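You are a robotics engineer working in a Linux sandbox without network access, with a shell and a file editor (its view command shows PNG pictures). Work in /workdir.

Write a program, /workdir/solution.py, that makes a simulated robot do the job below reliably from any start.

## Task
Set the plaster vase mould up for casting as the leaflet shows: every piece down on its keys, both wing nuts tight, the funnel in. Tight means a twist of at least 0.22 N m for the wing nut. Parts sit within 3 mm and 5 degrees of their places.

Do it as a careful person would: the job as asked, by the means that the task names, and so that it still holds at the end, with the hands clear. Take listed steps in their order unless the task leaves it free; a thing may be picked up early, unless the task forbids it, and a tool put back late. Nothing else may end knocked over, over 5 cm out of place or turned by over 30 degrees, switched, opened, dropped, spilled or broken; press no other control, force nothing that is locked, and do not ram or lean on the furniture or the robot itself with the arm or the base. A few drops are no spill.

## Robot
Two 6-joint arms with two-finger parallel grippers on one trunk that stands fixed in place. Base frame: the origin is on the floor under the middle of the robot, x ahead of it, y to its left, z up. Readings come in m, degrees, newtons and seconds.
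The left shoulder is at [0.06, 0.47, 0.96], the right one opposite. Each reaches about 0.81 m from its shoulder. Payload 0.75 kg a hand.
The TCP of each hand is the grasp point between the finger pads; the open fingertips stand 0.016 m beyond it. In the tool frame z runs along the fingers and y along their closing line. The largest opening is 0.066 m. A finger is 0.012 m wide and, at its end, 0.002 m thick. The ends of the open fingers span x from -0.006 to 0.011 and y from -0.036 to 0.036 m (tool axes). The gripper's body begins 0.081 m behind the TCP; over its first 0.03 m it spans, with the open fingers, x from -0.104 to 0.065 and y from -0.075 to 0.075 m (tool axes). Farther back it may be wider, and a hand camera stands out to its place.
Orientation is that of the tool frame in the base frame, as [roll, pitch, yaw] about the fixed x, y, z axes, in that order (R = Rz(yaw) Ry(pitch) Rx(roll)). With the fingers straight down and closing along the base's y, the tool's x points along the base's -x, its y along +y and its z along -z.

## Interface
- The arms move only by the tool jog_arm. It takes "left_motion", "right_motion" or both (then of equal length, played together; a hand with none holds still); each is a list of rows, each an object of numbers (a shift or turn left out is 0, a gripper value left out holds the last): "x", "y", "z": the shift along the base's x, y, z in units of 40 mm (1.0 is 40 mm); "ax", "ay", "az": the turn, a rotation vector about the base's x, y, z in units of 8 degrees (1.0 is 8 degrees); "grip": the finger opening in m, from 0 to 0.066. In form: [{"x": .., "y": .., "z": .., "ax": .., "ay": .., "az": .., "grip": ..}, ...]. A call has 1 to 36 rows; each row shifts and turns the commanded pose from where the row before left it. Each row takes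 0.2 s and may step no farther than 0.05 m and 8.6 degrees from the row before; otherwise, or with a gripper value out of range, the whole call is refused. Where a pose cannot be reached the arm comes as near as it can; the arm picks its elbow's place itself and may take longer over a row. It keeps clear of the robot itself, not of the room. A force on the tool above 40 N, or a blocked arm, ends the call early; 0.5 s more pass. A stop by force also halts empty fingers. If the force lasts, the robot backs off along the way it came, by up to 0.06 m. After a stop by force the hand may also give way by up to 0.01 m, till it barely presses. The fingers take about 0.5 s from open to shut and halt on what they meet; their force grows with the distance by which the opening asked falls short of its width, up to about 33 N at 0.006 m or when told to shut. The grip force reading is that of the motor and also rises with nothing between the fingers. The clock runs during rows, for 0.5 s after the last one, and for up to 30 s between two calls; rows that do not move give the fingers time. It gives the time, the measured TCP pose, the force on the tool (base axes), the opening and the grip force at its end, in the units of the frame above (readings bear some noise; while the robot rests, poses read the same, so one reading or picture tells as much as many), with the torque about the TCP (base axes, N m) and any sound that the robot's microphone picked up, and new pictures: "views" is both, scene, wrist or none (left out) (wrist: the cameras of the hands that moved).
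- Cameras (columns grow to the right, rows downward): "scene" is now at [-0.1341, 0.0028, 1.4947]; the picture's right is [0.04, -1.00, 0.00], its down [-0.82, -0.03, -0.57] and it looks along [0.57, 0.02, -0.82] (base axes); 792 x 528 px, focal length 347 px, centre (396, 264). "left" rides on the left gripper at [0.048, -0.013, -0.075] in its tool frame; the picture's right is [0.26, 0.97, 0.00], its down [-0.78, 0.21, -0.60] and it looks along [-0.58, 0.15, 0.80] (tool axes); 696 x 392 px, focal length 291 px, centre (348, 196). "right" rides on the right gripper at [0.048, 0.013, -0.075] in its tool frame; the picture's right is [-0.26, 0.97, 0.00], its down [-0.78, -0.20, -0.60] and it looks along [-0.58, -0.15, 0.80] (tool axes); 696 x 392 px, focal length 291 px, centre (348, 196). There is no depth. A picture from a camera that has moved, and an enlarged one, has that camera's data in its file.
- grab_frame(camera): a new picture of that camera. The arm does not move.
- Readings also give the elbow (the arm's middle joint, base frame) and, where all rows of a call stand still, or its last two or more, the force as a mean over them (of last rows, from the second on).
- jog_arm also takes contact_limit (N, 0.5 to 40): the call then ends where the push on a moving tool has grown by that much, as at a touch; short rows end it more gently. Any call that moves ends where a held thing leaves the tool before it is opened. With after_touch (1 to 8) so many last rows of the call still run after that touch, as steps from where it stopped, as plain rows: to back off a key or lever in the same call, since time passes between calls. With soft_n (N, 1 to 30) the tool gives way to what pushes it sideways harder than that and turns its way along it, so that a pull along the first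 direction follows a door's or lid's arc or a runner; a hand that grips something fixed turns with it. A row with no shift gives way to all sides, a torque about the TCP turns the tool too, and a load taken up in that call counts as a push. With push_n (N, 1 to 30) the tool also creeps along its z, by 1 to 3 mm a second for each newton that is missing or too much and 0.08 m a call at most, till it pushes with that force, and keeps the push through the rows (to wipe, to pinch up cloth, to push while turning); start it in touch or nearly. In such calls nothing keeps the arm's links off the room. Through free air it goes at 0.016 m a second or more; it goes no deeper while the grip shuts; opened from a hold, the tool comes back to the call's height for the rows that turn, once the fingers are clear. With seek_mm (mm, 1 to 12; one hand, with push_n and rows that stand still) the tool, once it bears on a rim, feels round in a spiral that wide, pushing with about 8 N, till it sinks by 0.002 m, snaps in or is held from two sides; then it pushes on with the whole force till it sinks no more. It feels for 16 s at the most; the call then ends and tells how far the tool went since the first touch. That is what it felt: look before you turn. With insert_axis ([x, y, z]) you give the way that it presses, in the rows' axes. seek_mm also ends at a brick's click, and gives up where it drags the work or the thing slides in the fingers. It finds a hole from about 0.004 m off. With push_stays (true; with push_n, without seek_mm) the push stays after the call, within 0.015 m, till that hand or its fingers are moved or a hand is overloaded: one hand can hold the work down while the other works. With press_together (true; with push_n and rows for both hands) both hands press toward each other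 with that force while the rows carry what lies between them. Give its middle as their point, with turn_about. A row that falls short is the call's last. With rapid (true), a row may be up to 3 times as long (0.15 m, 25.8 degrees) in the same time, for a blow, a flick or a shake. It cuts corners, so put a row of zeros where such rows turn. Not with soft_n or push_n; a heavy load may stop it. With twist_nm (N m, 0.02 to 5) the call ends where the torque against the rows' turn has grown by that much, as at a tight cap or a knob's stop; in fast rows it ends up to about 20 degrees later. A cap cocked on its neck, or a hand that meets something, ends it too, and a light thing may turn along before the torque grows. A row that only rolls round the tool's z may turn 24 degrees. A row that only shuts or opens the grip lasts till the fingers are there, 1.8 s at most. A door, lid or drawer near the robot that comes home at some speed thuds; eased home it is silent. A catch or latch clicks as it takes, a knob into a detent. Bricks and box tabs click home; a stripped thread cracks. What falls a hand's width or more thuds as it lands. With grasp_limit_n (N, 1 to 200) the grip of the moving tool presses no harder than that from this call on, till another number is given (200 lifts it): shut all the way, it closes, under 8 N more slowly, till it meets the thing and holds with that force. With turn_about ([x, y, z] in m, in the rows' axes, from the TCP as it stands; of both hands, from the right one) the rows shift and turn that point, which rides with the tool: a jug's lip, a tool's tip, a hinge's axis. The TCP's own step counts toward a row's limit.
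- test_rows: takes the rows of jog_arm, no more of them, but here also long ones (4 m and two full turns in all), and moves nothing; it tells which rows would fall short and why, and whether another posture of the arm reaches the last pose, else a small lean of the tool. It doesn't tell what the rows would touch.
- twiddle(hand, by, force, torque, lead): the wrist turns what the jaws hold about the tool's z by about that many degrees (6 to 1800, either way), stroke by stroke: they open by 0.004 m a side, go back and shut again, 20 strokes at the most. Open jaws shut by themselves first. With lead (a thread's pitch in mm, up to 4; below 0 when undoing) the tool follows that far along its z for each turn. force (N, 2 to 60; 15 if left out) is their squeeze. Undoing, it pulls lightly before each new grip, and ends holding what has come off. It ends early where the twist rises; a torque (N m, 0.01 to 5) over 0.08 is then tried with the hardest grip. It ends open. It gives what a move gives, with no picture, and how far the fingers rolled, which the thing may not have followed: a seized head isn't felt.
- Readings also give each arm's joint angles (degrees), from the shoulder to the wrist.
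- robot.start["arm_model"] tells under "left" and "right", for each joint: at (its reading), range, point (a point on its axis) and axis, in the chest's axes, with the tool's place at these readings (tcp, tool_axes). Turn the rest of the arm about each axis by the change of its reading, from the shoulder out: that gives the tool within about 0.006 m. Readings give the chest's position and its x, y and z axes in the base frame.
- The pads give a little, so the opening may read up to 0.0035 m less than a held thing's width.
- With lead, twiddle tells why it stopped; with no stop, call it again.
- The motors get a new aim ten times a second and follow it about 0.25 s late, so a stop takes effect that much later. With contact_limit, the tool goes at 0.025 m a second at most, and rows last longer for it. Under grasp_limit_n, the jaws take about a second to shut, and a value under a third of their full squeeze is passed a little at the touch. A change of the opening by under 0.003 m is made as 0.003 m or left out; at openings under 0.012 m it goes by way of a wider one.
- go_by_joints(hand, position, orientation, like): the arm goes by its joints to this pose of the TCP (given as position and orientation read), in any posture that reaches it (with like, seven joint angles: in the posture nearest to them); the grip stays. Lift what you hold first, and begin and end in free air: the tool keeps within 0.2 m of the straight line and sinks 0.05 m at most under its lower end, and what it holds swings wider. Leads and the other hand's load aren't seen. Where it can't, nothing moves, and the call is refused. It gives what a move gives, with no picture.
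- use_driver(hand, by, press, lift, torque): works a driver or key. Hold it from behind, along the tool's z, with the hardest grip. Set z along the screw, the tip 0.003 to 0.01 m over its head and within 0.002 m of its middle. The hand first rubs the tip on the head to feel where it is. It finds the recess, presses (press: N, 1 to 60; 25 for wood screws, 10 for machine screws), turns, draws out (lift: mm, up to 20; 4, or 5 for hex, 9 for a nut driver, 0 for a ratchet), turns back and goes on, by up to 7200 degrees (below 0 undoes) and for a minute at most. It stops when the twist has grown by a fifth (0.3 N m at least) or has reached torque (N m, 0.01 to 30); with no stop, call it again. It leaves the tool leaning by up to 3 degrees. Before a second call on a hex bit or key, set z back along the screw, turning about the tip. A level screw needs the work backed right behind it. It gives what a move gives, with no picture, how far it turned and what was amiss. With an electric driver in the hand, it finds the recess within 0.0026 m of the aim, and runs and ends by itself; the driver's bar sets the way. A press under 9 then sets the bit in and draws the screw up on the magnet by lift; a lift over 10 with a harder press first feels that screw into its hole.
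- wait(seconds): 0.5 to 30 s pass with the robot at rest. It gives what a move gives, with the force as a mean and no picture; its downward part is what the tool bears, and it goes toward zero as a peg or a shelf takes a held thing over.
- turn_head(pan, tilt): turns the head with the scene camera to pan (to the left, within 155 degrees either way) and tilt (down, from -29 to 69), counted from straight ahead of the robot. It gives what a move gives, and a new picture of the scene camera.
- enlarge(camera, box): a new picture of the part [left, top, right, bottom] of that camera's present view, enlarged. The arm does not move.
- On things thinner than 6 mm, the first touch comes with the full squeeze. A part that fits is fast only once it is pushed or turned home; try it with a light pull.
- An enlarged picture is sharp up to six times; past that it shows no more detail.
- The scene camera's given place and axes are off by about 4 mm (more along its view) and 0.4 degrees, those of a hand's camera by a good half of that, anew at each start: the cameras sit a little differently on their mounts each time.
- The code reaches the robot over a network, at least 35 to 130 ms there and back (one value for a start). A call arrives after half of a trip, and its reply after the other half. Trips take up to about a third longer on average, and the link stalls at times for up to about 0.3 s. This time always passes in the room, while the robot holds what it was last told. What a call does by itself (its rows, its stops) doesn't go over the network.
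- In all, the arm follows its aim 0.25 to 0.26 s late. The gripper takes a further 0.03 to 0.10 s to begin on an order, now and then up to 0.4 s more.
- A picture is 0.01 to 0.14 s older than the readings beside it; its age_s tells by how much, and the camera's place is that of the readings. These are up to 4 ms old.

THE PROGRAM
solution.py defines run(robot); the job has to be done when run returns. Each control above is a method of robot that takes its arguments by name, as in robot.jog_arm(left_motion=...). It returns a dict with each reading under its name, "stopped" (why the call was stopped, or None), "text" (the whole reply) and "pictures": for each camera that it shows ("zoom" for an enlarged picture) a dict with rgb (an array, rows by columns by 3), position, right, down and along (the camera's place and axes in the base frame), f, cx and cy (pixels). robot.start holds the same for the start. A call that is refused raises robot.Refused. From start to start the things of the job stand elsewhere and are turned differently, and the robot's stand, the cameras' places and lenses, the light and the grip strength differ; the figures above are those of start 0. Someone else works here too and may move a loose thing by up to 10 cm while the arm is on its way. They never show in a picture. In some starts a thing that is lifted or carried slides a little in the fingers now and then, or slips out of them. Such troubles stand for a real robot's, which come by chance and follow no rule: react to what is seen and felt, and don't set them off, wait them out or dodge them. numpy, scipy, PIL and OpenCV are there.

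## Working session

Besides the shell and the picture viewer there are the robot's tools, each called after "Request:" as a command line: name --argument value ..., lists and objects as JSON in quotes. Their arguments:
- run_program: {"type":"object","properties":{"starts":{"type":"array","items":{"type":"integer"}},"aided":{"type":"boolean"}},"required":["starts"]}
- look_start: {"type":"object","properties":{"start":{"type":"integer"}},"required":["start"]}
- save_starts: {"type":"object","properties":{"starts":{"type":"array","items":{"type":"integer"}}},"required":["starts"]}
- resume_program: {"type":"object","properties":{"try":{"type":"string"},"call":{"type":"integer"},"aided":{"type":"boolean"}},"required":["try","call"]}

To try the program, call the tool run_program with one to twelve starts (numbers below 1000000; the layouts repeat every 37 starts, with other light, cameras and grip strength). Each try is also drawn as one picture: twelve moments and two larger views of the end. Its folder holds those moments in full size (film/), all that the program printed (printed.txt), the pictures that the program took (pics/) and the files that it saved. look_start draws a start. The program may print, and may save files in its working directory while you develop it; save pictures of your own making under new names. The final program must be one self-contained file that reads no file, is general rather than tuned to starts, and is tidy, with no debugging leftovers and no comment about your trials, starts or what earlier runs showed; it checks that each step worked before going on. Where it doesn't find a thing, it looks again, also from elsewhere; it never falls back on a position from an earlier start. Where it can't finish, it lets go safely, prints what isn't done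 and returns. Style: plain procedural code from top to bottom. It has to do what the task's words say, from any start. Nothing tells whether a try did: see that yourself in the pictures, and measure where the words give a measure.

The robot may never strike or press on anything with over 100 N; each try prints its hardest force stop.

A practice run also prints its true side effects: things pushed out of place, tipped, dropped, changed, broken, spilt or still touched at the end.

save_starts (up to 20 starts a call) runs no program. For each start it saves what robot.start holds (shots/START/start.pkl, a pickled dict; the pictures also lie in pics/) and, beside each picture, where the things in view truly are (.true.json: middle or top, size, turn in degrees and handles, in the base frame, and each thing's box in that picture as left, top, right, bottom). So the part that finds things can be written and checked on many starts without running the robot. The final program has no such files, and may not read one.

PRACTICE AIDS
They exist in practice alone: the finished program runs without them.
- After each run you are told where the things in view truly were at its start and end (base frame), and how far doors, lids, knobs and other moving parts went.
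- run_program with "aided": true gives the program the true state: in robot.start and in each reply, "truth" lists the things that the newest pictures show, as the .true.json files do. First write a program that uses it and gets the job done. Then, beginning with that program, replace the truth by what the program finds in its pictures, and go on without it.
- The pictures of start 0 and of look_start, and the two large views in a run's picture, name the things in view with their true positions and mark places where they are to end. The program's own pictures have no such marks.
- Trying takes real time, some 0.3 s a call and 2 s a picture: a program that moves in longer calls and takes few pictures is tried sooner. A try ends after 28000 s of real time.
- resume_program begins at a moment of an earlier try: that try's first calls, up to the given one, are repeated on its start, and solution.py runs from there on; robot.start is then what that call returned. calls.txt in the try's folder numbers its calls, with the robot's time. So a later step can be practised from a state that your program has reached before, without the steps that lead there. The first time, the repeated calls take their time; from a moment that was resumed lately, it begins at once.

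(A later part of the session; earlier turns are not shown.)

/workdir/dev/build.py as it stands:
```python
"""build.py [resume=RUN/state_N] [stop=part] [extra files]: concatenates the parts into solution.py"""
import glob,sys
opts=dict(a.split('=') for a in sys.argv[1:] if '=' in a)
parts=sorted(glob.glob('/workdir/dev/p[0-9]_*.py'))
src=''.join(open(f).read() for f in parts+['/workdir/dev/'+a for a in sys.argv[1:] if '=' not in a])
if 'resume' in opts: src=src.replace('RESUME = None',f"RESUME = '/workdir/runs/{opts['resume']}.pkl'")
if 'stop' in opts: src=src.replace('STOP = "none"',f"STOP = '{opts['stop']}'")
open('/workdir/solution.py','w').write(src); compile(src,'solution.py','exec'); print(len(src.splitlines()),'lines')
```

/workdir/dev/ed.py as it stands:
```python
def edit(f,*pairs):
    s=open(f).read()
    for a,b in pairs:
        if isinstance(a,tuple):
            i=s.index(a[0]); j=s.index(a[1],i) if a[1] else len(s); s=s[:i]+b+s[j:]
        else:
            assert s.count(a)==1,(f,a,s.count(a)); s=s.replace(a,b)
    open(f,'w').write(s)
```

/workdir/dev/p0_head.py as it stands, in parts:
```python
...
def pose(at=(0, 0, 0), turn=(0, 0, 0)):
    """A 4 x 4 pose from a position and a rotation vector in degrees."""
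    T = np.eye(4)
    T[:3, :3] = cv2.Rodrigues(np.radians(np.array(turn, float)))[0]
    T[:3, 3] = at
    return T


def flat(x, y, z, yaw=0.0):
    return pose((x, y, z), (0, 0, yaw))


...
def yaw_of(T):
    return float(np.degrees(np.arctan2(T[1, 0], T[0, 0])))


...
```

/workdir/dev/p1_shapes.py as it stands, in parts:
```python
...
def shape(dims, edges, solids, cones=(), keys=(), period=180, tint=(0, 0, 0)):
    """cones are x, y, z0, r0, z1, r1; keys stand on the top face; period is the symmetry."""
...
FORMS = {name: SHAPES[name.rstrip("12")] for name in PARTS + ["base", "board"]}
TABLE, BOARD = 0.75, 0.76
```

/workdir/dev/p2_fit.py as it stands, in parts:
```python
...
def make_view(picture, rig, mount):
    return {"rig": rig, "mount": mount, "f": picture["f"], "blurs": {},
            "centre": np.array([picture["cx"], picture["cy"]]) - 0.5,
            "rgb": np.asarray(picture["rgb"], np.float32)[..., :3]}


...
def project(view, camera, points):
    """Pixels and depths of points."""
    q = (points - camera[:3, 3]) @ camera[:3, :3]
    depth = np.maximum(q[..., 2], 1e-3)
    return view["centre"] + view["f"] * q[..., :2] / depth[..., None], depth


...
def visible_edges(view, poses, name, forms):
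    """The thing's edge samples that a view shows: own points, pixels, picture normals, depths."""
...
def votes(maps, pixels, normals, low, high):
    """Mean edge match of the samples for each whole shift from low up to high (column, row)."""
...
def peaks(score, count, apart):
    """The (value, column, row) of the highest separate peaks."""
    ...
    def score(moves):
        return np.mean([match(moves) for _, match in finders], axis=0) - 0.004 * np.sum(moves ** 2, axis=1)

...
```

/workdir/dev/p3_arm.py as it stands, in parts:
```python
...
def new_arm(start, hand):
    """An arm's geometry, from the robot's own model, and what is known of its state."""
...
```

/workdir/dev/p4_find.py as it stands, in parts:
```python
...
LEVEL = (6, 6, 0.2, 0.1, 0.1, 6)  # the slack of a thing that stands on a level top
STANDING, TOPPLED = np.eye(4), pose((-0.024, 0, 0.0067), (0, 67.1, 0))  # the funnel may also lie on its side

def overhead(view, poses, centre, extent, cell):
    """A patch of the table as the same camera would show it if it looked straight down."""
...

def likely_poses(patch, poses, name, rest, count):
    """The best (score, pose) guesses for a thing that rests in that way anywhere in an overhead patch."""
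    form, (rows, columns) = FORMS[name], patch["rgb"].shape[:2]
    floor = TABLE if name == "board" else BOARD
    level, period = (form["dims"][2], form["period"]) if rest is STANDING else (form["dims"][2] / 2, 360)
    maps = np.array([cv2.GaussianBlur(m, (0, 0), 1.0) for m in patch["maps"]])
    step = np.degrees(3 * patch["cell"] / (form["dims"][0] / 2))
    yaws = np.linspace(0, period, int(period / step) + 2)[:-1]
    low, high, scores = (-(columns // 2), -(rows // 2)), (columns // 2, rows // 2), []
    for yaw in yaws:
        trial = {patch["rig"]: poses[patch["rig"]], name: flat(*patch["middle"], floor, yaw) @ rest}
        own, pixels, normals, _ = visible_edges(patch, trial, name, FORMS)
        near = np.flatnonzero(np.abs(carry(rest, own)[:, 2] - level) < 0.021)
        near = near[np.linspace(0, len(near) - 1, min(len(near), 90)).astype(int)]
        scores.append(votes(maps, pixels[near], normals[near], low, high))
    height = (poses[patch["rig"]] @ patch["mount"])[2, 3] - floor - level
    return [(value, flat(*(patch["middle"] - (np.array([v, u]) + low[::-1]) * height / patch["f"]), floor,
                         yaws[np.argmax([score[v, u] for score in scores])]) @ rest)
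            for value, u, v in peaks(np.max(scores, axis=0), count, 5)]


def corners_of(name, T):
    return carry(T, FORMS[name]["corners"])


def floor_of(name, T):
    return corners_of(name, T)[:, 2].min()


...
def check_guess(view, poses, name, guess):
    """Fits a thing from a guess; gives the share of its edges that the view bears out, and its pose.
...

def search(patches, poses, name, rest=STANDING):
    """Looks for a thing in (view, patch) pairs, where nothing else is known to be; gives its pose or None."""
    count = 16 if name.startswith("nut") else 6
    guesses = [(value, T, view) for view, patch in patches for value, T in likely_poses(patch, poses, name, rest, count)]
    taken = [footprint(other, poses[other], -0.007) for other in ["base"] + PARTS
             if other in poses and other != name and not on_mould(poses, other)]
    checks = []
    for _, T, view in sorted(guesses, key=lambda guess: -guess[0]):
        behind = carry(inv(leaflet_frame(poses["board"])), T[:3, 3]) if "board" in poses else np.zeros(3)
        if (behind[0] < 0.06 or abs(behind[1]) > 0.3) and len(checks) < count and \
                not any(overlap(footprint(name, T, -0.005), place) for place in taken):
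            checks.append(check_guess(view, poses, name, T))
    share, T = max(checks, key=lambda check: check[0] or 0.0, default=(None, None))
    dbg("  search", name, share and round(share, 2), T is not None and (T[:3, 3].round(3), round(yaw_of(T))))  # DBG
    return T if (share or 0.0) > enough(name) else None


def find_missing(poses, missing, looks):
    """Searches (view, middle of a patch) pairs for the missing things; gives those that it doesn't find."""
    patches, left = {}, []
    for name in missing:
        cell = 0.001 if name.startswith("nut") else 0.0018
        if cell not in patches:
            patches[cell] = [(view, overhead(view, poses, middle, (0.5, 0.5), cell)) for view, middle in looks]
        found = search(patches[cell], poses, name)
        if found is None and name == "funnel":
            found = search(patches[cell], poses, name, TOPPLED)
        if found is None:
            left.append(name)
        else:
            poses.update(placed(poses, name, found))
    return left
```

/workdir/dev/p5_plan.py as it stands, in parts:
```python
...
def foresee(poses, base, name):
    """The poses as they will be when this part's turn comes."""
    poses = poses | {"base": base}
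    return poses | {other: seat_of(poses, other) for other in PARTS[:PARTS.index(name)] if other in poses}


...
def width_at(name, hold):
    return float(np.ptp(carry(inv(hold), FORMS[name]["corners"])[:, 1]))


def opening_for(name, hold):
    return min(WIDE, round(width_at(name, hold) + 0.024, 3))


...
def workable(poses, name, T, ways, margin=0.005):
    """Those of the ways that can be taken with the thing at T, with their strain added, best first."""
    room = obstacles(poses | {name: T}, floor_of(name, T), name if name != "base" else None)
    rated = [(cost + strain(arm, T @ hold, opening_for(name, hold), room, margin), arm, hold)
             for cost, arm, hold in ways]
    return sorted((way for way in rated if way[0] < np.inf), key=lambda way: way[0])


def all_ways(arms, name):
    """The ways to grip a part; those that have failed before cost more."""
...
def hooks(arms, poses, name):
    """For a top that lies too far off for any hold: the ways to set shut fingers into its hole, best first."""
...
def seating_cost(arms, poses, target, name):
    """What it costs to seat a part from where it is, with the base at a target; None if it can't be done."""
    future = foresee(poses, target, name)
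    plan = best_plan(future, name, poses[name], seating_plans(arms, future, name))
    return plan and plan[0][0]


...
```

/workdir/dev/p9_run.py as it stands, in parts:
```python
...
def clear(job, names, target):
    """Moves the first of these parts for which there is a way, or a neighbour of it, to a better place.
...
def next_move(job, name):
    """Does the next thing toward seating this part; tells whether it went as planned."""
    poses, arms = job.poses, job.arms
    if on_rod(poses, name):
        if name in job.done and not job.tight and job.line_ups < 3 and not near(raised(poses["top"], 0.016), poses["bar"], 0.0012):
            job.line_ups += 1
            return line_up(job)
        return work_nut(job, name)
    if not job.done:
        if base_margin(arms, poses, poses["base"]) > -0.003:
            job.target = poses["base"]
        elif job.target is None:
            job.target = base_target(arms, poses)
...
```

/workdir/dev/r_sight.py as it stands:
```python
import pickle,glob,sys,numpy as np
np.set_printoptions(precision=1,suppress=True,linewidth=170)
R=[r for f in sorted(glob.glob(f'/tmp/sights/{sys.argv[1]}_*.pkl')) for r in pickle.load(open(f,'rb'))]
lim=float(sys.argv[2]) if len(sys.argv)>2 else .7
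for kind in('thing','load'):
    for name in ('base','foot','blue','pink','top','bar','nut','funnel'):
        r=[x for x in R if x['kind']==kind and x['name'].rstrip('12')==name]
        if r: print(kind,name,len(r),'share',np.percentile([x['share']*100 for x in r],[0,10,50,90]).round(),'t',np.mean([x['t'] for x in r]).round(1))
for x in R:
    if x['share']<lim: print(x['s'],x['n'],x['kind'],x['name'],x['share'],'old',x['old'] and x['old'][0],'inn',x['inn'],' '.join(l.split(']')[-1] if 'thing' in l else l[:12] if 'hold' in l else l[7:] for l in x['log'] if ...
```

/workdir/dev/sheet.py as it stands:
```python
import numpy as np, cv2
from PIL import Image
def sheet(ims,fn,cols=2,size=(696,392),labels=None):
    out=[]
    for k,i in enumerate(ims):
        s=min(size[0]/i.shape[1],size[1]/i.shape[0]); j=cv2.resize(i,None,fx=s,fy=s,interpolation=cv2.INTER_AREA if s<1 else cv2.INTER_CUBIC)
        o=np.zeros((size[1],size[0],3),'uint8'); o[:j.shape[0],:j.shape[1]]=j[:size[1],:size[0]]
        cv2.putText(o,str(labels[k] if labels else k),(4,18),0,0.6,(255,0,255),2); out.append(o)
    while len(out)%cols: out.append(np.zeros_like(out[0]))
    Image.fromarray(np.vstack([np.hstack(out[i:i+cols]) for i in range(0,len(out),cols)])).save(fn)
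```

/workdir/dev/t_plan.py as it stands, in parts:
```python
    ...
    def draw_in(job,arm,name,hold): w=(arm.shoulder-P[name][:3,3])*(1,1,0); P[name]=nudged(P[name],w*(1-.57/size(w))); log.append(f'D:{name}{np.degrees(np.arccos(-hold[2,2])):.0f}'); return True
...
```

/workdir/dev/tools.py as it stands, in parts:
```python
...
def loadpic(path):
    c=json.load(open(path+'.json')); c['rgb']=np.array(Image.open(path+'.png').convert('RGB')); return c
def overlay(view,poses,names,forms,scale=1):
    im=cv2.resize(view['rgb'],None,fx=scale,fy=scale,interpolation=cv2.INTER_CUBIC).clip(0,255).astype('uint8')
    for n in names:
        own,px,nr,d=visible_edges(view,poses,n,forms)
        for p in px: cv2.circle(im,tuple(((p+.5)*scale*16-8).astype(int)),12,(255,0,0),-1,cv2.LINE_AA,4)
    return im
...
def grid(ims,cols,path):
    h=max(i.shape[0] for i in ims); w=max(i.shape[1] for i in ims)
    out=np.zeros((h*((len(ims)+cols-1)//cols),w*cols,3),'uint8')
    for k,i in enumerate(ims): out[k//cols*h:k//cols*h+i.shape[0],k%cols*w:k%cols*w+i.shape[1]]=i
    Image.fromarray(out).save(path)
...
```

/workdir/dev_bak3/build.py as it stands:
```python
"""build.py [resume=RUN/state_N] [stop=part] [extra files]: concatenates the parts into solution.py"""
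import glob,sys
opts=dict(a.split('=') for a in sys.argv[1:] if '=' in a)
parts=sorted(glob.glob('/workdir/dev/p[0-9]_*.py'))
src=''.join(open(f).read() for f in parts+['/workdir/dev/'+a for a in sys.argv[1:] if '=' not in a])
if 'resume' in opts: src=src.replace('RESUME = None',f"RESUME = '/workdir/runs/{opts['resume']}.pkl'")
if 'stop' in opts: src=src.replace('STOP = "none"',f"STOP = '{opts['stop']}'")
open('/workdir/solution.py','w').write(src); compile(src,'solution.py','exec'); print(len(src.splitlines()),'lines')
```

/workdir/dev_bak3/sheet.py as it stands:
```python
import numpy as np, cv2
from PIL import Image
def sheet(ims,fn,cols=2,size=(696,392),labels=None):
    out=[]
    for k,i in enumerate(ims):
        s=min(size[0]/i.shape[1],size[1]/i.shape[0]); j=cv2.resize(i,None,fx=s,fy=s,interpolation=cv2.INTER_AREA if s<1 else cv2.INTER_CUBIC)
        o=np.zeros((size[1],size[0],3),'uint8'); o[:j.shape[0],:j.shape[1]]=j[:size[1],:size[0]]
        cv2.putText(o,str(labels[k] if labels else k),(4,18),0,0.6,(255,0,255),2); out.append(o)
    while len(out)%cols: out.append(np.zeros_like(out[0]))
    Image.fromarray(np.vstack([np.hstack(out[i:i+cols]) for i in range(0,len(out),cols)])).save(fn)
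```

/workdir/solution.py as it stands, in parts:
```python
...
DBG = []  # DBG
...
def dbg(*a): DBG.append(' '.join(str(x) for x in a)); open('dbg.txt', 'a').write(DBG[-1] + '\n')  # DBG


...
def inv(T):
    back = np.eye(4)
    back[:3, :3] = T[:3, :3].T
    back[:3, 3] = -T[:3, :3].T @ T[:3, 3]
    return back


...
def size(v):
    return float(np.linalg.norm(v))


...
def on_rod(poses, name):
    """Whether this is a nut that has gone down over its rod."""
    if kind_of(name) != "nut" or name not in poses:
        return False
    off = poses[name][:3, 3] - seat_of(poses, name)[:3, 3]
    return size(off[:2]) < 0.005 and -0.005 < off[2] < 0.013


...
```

View /tmp/a.png

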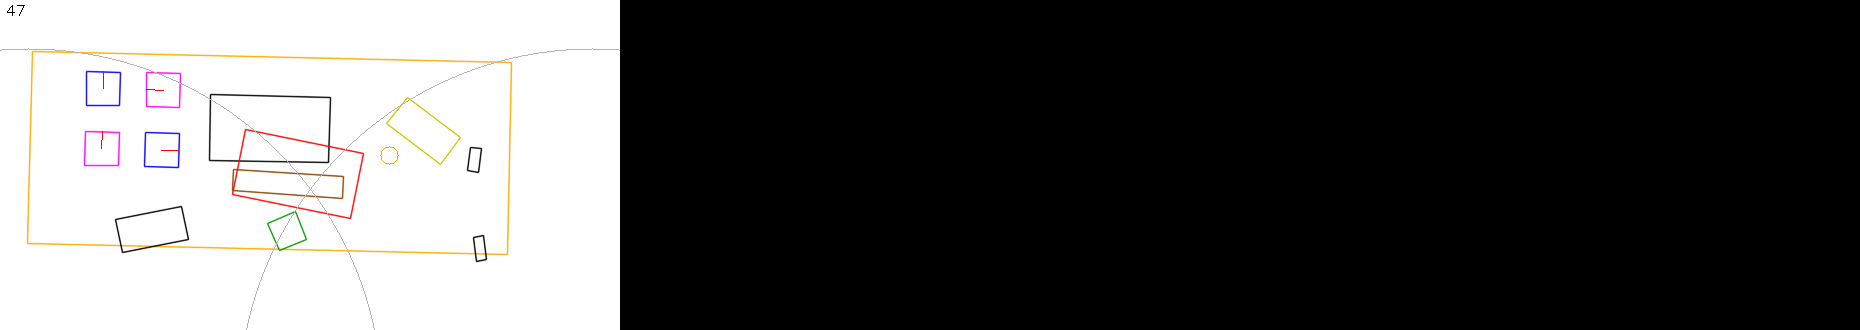

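View /tmp/b.png

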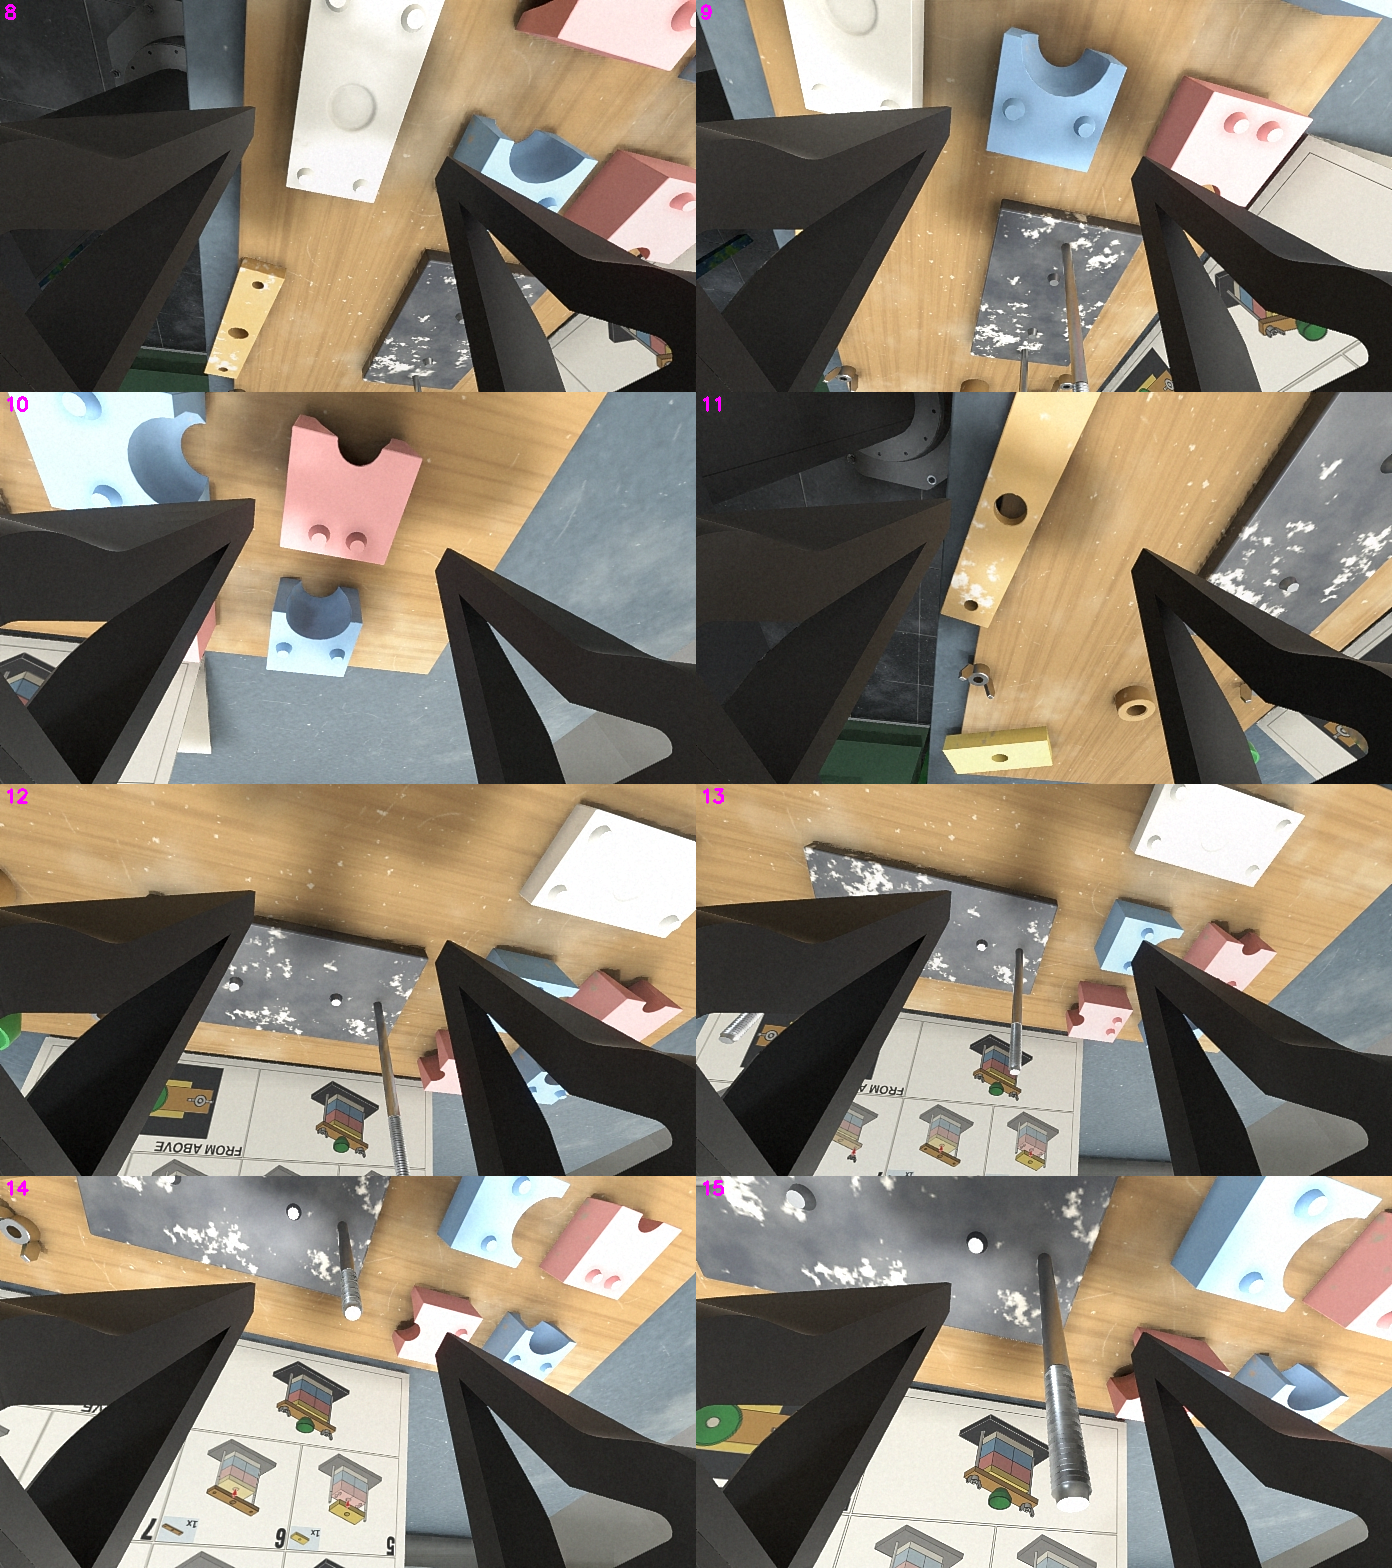

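```bash
cd /workdir/dev; grep -n "TRUTH funnel" ../runs/021_start4/dbg.txt | head -3; python3 - <<'E'
exec(open('/workdir/dev/tools.py').read())
run='021_start4'; d=f'/workdir/runs/{run}/'
st=pickle.load(open(d+'state_97.pkl','rb'))
tile=make_view(loadpic(d+'pics/064_zoom'),'head',np.eye(4)); poses=dict(st['poses'])
patch=overhead(tile,poses,(.48,-.28),(.5,.5),.0018)
ims=[]
for v,T in likely_poses(patch,poses,'funnel',TOPPLED,4):
    sh,T2=check_guess(tile,poses,'funnel',T); print(round(v,2),T[:3,3],yaw_of(T),sh,T2[:3,3],yaw_of(T2),floor_of('funnel',T2))
    P=poses|{'funnel':T2}; im=overlay(tile,P,['funnel'],FORMS,3); px=project(tile,poses['head'],np.array([[.41,-.25,.78]]))[0][0].astype(int)*3
    ims.append(im[max(0,px[1]-200):px[1]+200,max(0,px[0]-230):px[0]+230])
grid(ims,4,'/tmp/b.png')
E
```

```text
84:  TRUTH funnel [0.388, -0.254, 0.777] [0.741, 0.813] -4.0 belief off [1000. 1000. 1000.]
130:  TRUTH funnel [0.388, -0.254, 0.777] [0.741, 0.813] -4.0 belief off [1000. 1000. 1000.]
170:  TRUTH funnel [0.375, -0.246, 0.777] [0.741, 0.813] 27.0 belief off [1000. 1000. 1000.]
0.45 [ 0.5693 -0.2631  0.7667] -96.0 0.36779661016949156 [ 0.567  -0.2625  0.7667] -90.03556804840359 0.7600406202890501
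0.45 [ 0.5555 -0.2631  0.7667] -96.0 0.40338983050847455 [ 0.5501 -0.2625  0.7667] -90.0472771413953 0.7600381660271024
0.44 [ 0.5798 -0.2631  0.7667] -96.0 0.3617977528089888 [ 0.5764 -0.2625  0.7667] -90.01288902862669 0.7600377946234962
0.44 [ 0.545  -0.2631  0.7667] -96.0 0.3915254237288135 [ 0.5396 -0.2626  0.7667] -90.02271088544994 0.7600375463492574
```

View /tmp/b.png

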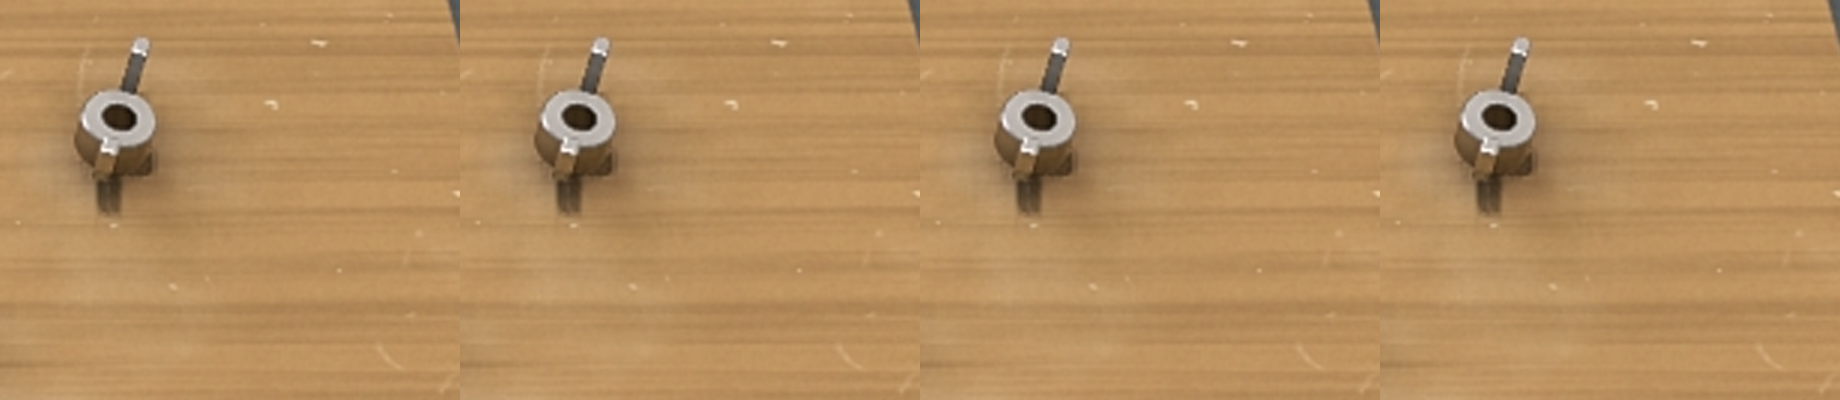

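```bash
cd /workdir/dev; cat > t_top.py <<'E'
exec(open('/workdir/dev/tools.py').read())
run='021_start4'; d=f'/workdir/runs/{run}/'
st=pickle.load(open(d+'state_97.pkl','rb'))
tile=make_view(loadpic(d+'pics/096_zoom'),'head',np.eye(4)); poses=dict(st['poses'])
patch=overhead(tile,poses,(.48,-.28),(.5,.5),.0018)
ims=[]
C=[(v,T) for v,T in likely_poses(patch,poses,'funnel',TOPPLED,2)]+[(0,flat(.388,-.254,BOARD,y)@TOPPLED) for y in (-4,86,176,266)]
for v,T in C:
    sh,T2=check_guess(tile,poses,'funnel',T); print(round(v,2),T[:3,3],yaw_of(T),sh,T2[:3,3],yaw_of(T2),floor_of('funnel',T2))
    P=poses|{'funnel':T2}; im=overlay(tile,P,['funnel'],FORMS,3); px=project(tile,poses['head'],np.array([[.39,-.25,.78]]))[0][0].astype(int)*3
    ims.append(im[max(0,px[1]-200):px[1]+200,max(0,px[0]-200):px[0]+200])
grid(ims,3,'/tmp/b.png')
E
python3 t_top.py
```

```text
0.47 [ 0.4496 -0.2624  0.7667] 168.0 0.4786729857819905 [ 0.4491 -0.2627  0.7667] 167.6398239999495 0.7600170777601629
0.46 [ 0.4217 -0.2631  0.7667] -96.0 0.41129943502824856 [ 0.4207 -0.2628  0.7667] -90.14163075295967 0.7600468808048032
0 [ 0.3641 -0.2523  0.7667] -4.000000000000001 0.5170454545454546 [ 0.3631 -0.2556  0.7667] 3.0834407329622993 0.7600120992537842
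0 [ 0.3863 -0.2779  0.7667] 86.0 0.12427536231884058 [ 0.3917 -0.2765  0.7667] 93.0405103435452 0.7600261217623879
0 [ 0.4119 -0.2557  0.7667] 176.0 0.19860465116279066 [ 0.4078 -0.252   0.7667] 176.73828979135888 0.7599983104583782
0 [ 0.3897 -0.2301  0.7667] -94.00000000000001 0.21697416974169742 [ 0.3904 -0.2288  0.7667] -96.68257015997094 0.7600121275985291
```

View /tmp/b.png

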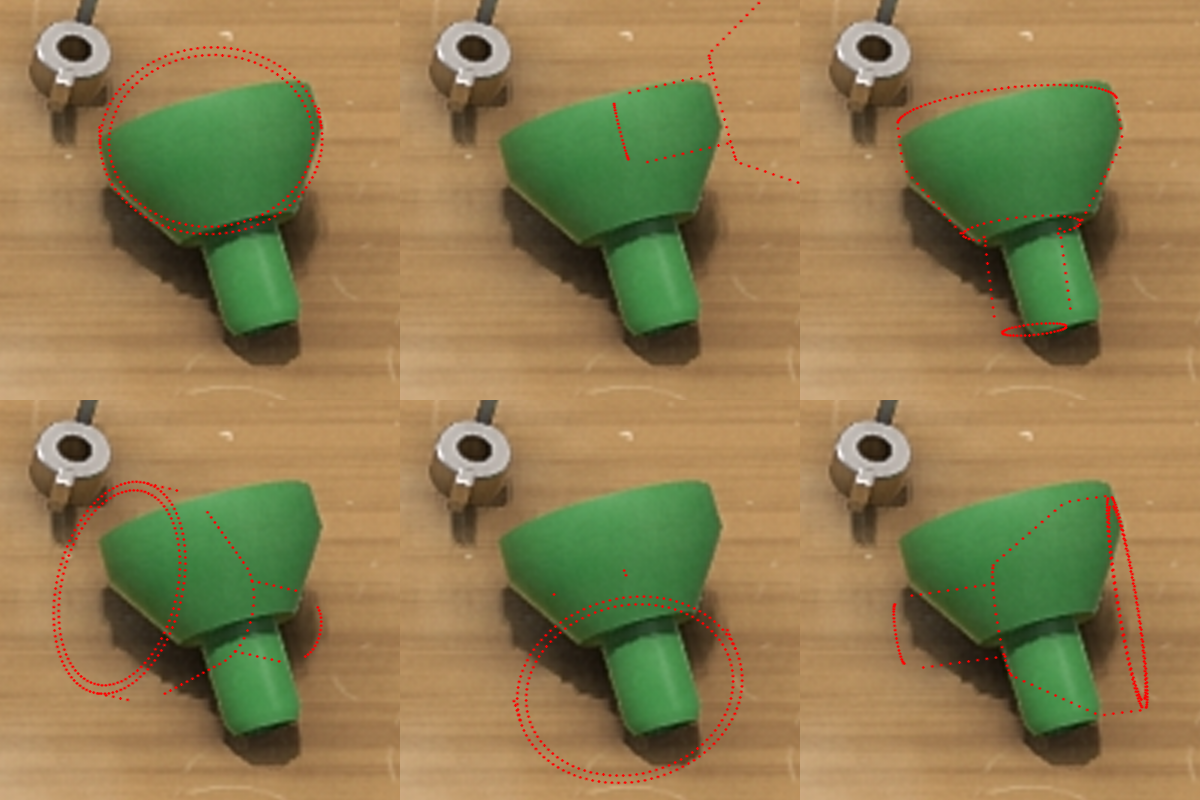

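```bash
cd /workdir/dev; python3 - <<'E'
from ed import edit
edit('p4_find.py',
('''STANDING, TOPPLED = np.eye(4), pose((-0.024, 0, 0.0067), (0, 67.1, 0))  # the funnel may also lie on its side''',
 '''TOPPLED = pose((-0.031, 0, 0.0067), (0, 67.1, 0))  # the funnel on its side'''),
(('def likely_poses','def corners_of'),'''def under_pixel(patch, poses, pixel, level):
    """The x and y of what an overhead patch shows at a pixel, if that is at this height."""
    eye = (poses[patch["rig"]] @ patch["mount"])[:3, 3]
    return eye[:2] - (np.array(pixel) - patch["centre"])[::-1] * (eye[2] - level) / patch["f"]


def standing_poses(patch, poses, name, count):
    """The best (score, pose) guesses for a thing that stands anywhere in an overhead patch."""
    form, (rows, columns) = FORMS[name], patch["rgb"].shape[:2]
    floor, level = TABLE if name == "board" else BOARD, form["dims"][2]
    maps = np.array([cv2.GaussianBlur(m, (0, 0), 1.0) for m in patch["maps"]])
    step = np.degrees(3 * patch["cell"] / (form["dims"][0] / 2))
    yaws = np.linspace(0, form["period"], int(form["period"] / step) + 2)[:-1]
    low, high, scores = (-(columns // 2), -(rows // 2)), (columns // 2, rows // 2), []
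    for yaw in yaws:
        trial = {patch["rig"]: poses[patch["rig"]], name: flat(*patch["middle"], floor, yaw)}
        own, pixels, normals, _ = visible_edges(patch, trial, name, FORMS)
        near = np.flatnonzero(np.abs(own[:, 2] - level) < 0.021)
        near = near[np.linspace(0, len(near) - 1, min(len(near), 90)).astype(int)]
        scores.append(votes(maps, pixels[near], normals[near], low, high))
    height = (poses[patch["rig"]] @ patch["mount"])[2, 3] - floor - level
    return [(value, flat(*(patch["middle"] - (np.array([v, u]) + low[::-1]) * height / patch["f"]), floor,
                         yaws[np.argmax([score[v, u] for score in scores])]))
            for value, u, v in peaks(np.max(scores, axis=0), count, 5)]


def toppled_poses(patch, poses, name, count):
    """(Score, pose) guesses for a funnel that lies on its side, where an overhead patch is greenest."""
    green = cv2.GaussianBlur(patch["rgb"] @ np.float32(FORMS[name]["tint"]), (0, 0), 0.015 / patch["cell"])
    return [(value, flat(*under_pixel(patch, poses, (u, v), BOARD + 0.02), BOARD, yaw) @ TOPPLED)
            for value, u, v in peaks(green, 3, int(0.05 / patch["cell"])) for yaw in np.arange(count) * 360 / count]


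'''),
('''def search(patches, poses, name, rest=STANDING):''','''def search(patches, poses, name, guess=standing_poses):'''),
('''    count = 16 if name.startswith("nut") else 6
''','''    count = 30 if guess is toppled_poses else 16 if name.startswith("nut") else 6
'''),
('likely_poses(patch, poses, name, rest, count)]','guess(patch, poses, name, count)]'),
('search(patches[cell], poses, name, TOPPLED)','search(patches[cell], poses, name, toppled_poses)'))
edit('p5_plan.py',('width_at(name, hold) + 0.024','width_at(name, hold) + 0.018'))
E
cat > t_top.py <<'E'
exec(open('/workdir/dev/tools.py').read())
import os
run='021_start4'; d=f'/workdir/runs/{run}/'; ims=[]
arms=[new_arm(pickle.load(open('/workdir/shots/4/start.pkl','rb')),h) for h in('left','right')]
pics=sorted((os.path.basename(p)[:-4] for p in glob.glob(d+'pics/*.png')),key=lambda p:int(p.split('_')[0]))
zs={int(p.split('_')[0]):p for p in pics if p.endswith('zoom')}
firsts=[n for n in zs if n-1 not in zs and n+1 in zs and n+2 in zs]
sts=[pickle.load(open(f,'rb')) for f in sorted(glob.glob(d+'state_*.pkl'),key=lambda f:int(f[:-4].split('_')[-1]))]
for n,st in list(zip(firsts,sts))[2:14:2]:
    tiles=[make_view(loadpic(d+'pics/'+zs[n+k]),'head',np.eye(4)) for k in range(3)]
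    poses={k:v for k,v in st['poses'].items() if k!='funnel'}; t0=time.time(); DBG.clear()
    print(find_missing(poses,['funnel'],[(t,(.48,y)) for t,y in zip(tiles,(.28,0,-.28))]),DBG,round(time.time()-t0,1))
    if 'funnel' in poses:
        T=poses['funnel']
        w=workable(poses,'funnel',T,all_ways(arms,'funnel')); print(len(w),[(round(c,1),a.name,(T@h)[:3,2].round(2)) for c,a,h in w[:3]])
        P=foresee(poses|{'base':flat(.43,.02,BOARD,-90)},flat(.43,.02,BOARD,-90),'funnel'); print('seat',seating_cost(arms,poses,flat(.43,.02,BOARD,-90),'funnel'))
        im=overlay(tiles[2],poses,['funnel'],FORMS,2); px=project(tiles[2],poses['head'],T[None,:3,3])[0][0].astype(int)*2
        ims.append(im[max(0,px[1]-170):px[1]+130,max(0,px[0]-150):px[0]+150])
grid(ims,6,'/tmp/b.png')
E
python3 t_top.py
```

```text
[] ['  search funnel 0.36 (array([ 0.385, -0.242,  0.76 ]), 0)', '  search funnel 0.92 (array([ 0.364, -0.263,  0.767]), 14)'] 0.6
7 [(np.float64(2.3), 'right', array([-0.67,  0.09, -0.74])), (np.float64(2.4), 'right', array([-0.77, -0.01, -0.64])), (np.float64(3.2), 'right', array([-0.59, -0.14, -0.8 ]))]
seat 2.2645312351487017
[] ['  search funnel 0.35 (array([ 0.374, -0.237,  0.76 ]), 0)', '  search funnel 0.9 (array([ 0.35 , -0.252,  0.767]), 5)'] 0.5
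12 [(np.float64(1.0), 'right', array([-0.76,  0.11, -0.64])), (np.float64(2.1), 'right', array([-0.73, -0.06, -0.68])), (np.float64(2.3), 'right', array([-0.65,  0.2 , -0.74]))]
seat 1.0002538681482258
[] ['  search funnel 0.37 (array([ 0.374, -0.236,  0.76 ]), 0)', '  search funnel 0.92 (array([ 0.35 , -0.25 ,  0.767]), 4)'] 0.5
13 [(np.float64(1.0), 'right', array([-0.76,  0.12, -0.64])), (np.float64(2.1), 'right', array([-0.73, -0.05, -0.68])), (np.float64(2.3), 'right', array([-0.64,  0.21, -0.74]))]
seat 1.0002911806364323
['funnel'] ['  search funnel 0.35 (array([ 0.372, -0.234,  0.76 ]), -2)', '  search funnel 0.42 (array([ 0.396, -0.217,  0.767]), -116)'] 0.5
['funnel'] ['  search funnel 0.35 (array([ 0.369, -0.233,  0.76 ]), 0)', '  search funnel 0.39 (array([ 0.397, -0.216,  0.767]), -123)'] 0.5
['funnel'] ['  search funnel 0.33 (array([ 0.369, -0.233,  0.76 ]), 0)', '  search funnel 0.42 (array([ 0.356, -0.227,  0.767]), -23)'] 0.5
```

```bash
cd /workdir/dev; cat >> t_top.py <<'E'
patch=overhead(tiles[2],poses,(.48,-.28),(.5,.5),.0018)
g=toppled_poses(patch,poses,'funnel',30)
print([(round(v),(T@inv(TOPPLED))[:2,3]) for v,T in g[::30]])
r=[check_guess(tiles[2],poses,'funnel',T) for v,T in g[:30]]; print([round(s or 0,2) for s,T in r])
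T=max(r,key=lambda x:x[0] or 0)[1]; poses['funnel']=T
im=overlay(tiles[2],poses,['funnel','nut1','nut2'],FORMS,2); px=project(tiles[2],poses['head'],T[None,:3,3])[0][0].astype(int)*2
grid([im[max(0,px[1]-170):px[1]+130,max(0,px[0]-200):px[0]+200]],1,'/tmp/b.png')
E
python3 t_top.py | tail -2
```

```text
[(95, array([ 0.3862, -0.2429])), (64, array([ 0.5841, -0.0958])), (64, array([ 0.5841, -0.1466]))]
[0.29, 0.32, 0.3, 0.23, 0.23, 0.22, 0.2, 0.26, 0.25, 0.25, 0.3, 0.39, 0.38, 0.36, 0.3, 0.25, 0.25, 0.28, 0.28, 0.36, 0.37, 0.31, 0.28, 0.32, 0.28, 0.15, 0.2, 0.35, 0.42, 0.23]
```

View /tmp/b.png

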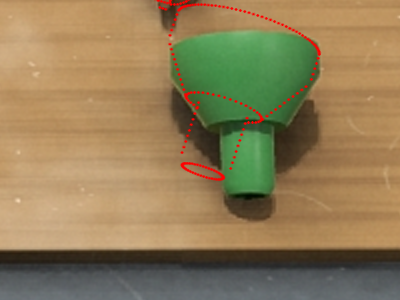

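```bash
cd /workdir/dev; python3 - <<'E'
from ed import edit
edit('p4_find.py',
(('def under_pixel','def standing_poses'),''),
(('''    return [(value, flat(*under_pixel''','def corners_of'),'''    eye = (poses[patch["rig"]] @ patch["mount"])[:3, 3]
    return [(value, flat(*eye[:2] - ((u, v) - patch["centre"])[::-1] * (eye[2] - BOARD - level) / patch["f"], BOARD, yaw)
             @ TOPPLED) for value, u, v in peaks(green, 3, int(0.05 / patch["cell"]))
            for level in (0.02, 0.026, 0.032) for yaw in np.arange(0, 360, 1080 / count)]


'''),
('count = 30 if guess','count = 72 if guess'))
E
sed -i '/^patch=overhead/,$d' t_top.py; python3 t_top.py | cut -c1-150
```

```text
[] ['  search funnel 0.36 (array([ 0.385, -0.242,  0.76 ]), 0)', '  search funnel 0.92 (array([ 0.364, -0.263,  0.767]), 14)'] 1.1
7 [(np.float64(2.3), 'right', array([-0.67,  0.09, -0.74])), (np.float64(2.4), 'right', array([-0.77, -0.01, -0.64])), (np.float64(3.2), 'right', arra
seat 2.2645317021561686
[] ['  search funnel 0.35 (array([ 0.374, -0.237,  0.76 ]), 0)', '  search funnel 0.9 (array([ 0.35 , -0.251,  0.767]), 4)'] 1.2
12 [(np.float64(1.0), 'right', array([-0.76,  0.11, -0.64])), (np.float64(2.1), 'right', array([-0.73, -0.06, -0.68])), (np.float64(2.3), 'right', arr
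seat 1.0002576665795504
[] ['  search funnel 0.37 (array([ 0.374, -0.236,  0.76 ]), 0)', '  search funnel 0.92 (array([ 0.35 , -0.25 ,  0.767]), 3)'] 1.2
13 [(np.float64(1.0), 'right', array([-0.76,  0.12, -0.64])), (np.float64(2.1), 'right', array([-0.73, -0.04, -0.68])), (np.float64(2.3), 'right', arr
seat 1.0002952481074647
[] ['  search funnel 0.35 (array([ 0.372, -0.234,  0.76 ]), -2)', '  search funnel 0.94 (array([ 0.349, -0.245,  0.767]), 1)'] 1.4
12 [(np.float64(1.0), 'right', array([-0.75,  0.16, -0.64])), (np.float64(1.9), 'right', array([-0.73, -0.01, -0.68])), (np.float64(2.3), 'right', arr
seat 1.0004113541613533
[] ['  search funnel 0.35 (array([ 0.369, -0.233,  0.76 ]), 0)', '  search funnel 0.94 (array([ 0.347, -0.243,  0.767]), -1)'] 1.3
12 [(np.float64(1.0), 'right', array([-0.75,  0.18, -0.64])), (np.float64(1.8), 'right', array([-0.73,  0.01, -0.68])), (np.float64(2.2), 'right', arr
seat 1.0004849295907772
[] ['  search funnel 0.33 (array([ 0.369, -0.233,  0.76 ]), 0)', '  search funnel 0.94 (array([ 0.346, -0.241,  0.767]), -2)'] 1.3
12 [(np.float64(1.0), 'right', array([-0.74,  0.2 , -0.64])), (np.float64(1.8), 'right', array([-0.73,  0.03, -0.68])), (np.float64(2.2), 'right', arr
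seat 1.000561130461077
```

```bash
cd /workdir/dev; (python3 t_sight.py c all 0 1 2 3 4 5 > /tmp/s1.txt 2>&1 &); timeout 570 python3 t_sight.py c all 6 7 8 9 10 11 > /tmp/s2.txt 2>&1; sleep 5; cat /tmp/s1.txt /tmp/s2.txt | head; ls /tmp/sights/c_*
```

```text
/tmp/sights/c_0.pkl
/tmp/sights/c_1.pkl
/tmp/sights/c_10.pkl
/tmp/sights/c_11.pkl
/tmp/sights/c_2.pkl
/tmp/sights/c_3.pkl
/tmp/sights/c_4.pkl
/tmp/sights/c_6.pkl
/tmp/sights/c_7.pkl
/tmp/sights/c_8.pkl
/tmp/sights/c_9.pkl
```

```bash
cd /workdir/dev; sleep 30; python3 r_sight.py c .62 | cut -c1-170 | head -60
```

```text
thing base 48 share [63. 82. 91. 94.] t 0.4
thing foot 26 share [73. 78. 84. 88.] t 0.5
thing blue 42 share [87. 89. 93. 94.] t 0.4
thing pink 36 share [89. 91. 92. 94.] t 0.3
thing top 14 share [93. 94. 95. 96.] t 0.3
thing bar 42 share [94. 95. 96. 96.] t 0.3
thing nut 396 share [52. 81. 86. 90.] t 0.4
thing funnel 20 share [86. 87. 92. 95.] t 0.4
load foot 30 share [84. 89. 92. 95.] t 0.4
load blue 72 share [68. 84. 93. 95.] t 0.6
load pink 68 share [81. 87. 93. 96.] t 0.6
load top 27 share [91. 94. 96. 97.] t 0.7
load bar 97 share [ 0. 73. 93. 97.] t 0.9
load nut 270 share [58. 83. 88. 93.] t 0.7
load funnel 102 share [29. 74. 79. 87.] t 1.2
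10 145 load funnel 0.44 old 0.58 inn [-1.5  0.9 -0.7 -0.  -0.1 -0. ]    hold 0.9   Hfunnel:1.00/8
2 138 load funnel 0.56 old 0.63 inn [-3.4  0.9  5.1 -1.9 -1.4  0.7]    hold 0.88  Hfunnel:0.60/5 base:0.40/40 foot:1.00/6 blue2:0.59/34 pink1:0.41/58 top:0.37/100 bar:0.6
2 156 load funnel 0.29 old 0.5 inn [13.6 -7.1  9.3 -1.7 -2.7  3.1]    hold 0.9   Hfunnel:0.36/77 foot:0.34/29 blue1:0.52/21 base:0.35/122 board:0.19/204
8 86 thing nut1 0.56 old 0.57 inn [ 0.1 -1.8 -0.5 -0.   0.3 -0. ]  nut1:0.59/244 base:0.98/128 foot:0.96/51 blue1:1.00/11 blue2:1.00/23 pink2:0.96/49 top:0.94/111 bar:0.9
8 88 thing nut1 0.52 old 0.63 inn [-0.2  0.8 -0.6 -0.3  2.3 -0. ]  nut1:0.55/179 base:0.86/114 top:1.00/33 bar:0.85/79
9 26 load nut2 0.58 old 0.45 inn [ 0.4  0.8  1.2  2.  -0.3 -0.1]    hold 0.9   blue1:0.19/16 pink2:0.86/14 board:1.00/20
9 84 load bar 0 old 0.69 inn [0 0 0 0 0 0] 
9 85 load bar 0 old 0.9 inn [0 0 0 0 0 0] 
9 86 load bar 0 old 0.88 inn [0 0 0 0 0 0] 
9 87 load bar 0 old 0.68 inn [0 0 0 0 0 0] 
9 88 load bar 0 old 0.74 inn [0 0 0 0 0 0] 
9 89 load bar 0 old 0.89 inn [0 0 0 0 0 0] 
9 90 load bar 0 old 0.7 inn [0 0 0 0 0 0] 
9 91 load bar 0 old 0.62 inn [0 0 0 0 0 0] 
```

```bash
cd /workdir/dev; python3 - <<'E'
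from ed import edit
edit('p9_run.py',
('''    poses, arms = job.poses, job.arms
    if on_rod(poses, name):''','''    poses, arms = job.poses, job.arms
    if not job.done and not hasattr(job, "drew") and hooks(arms, poses, "top") and size(poses["top"][:2, 3] - arms[1].shoulder[:2]) > 0.62: job.drew = 1; dbg("DRAW"); return draw_in(job, *hooks(arms, poses, "top")[0][1:2], "top", hooks(arms, poses, "top")[0][2])  # DBG
    if on_rod(poses, name):'''))
E
python3 build.py; python3 -m pyflakes ../solution.py 2>&1 | head
```

```text
1965 lines
python3.13: No module named pyflakes
```

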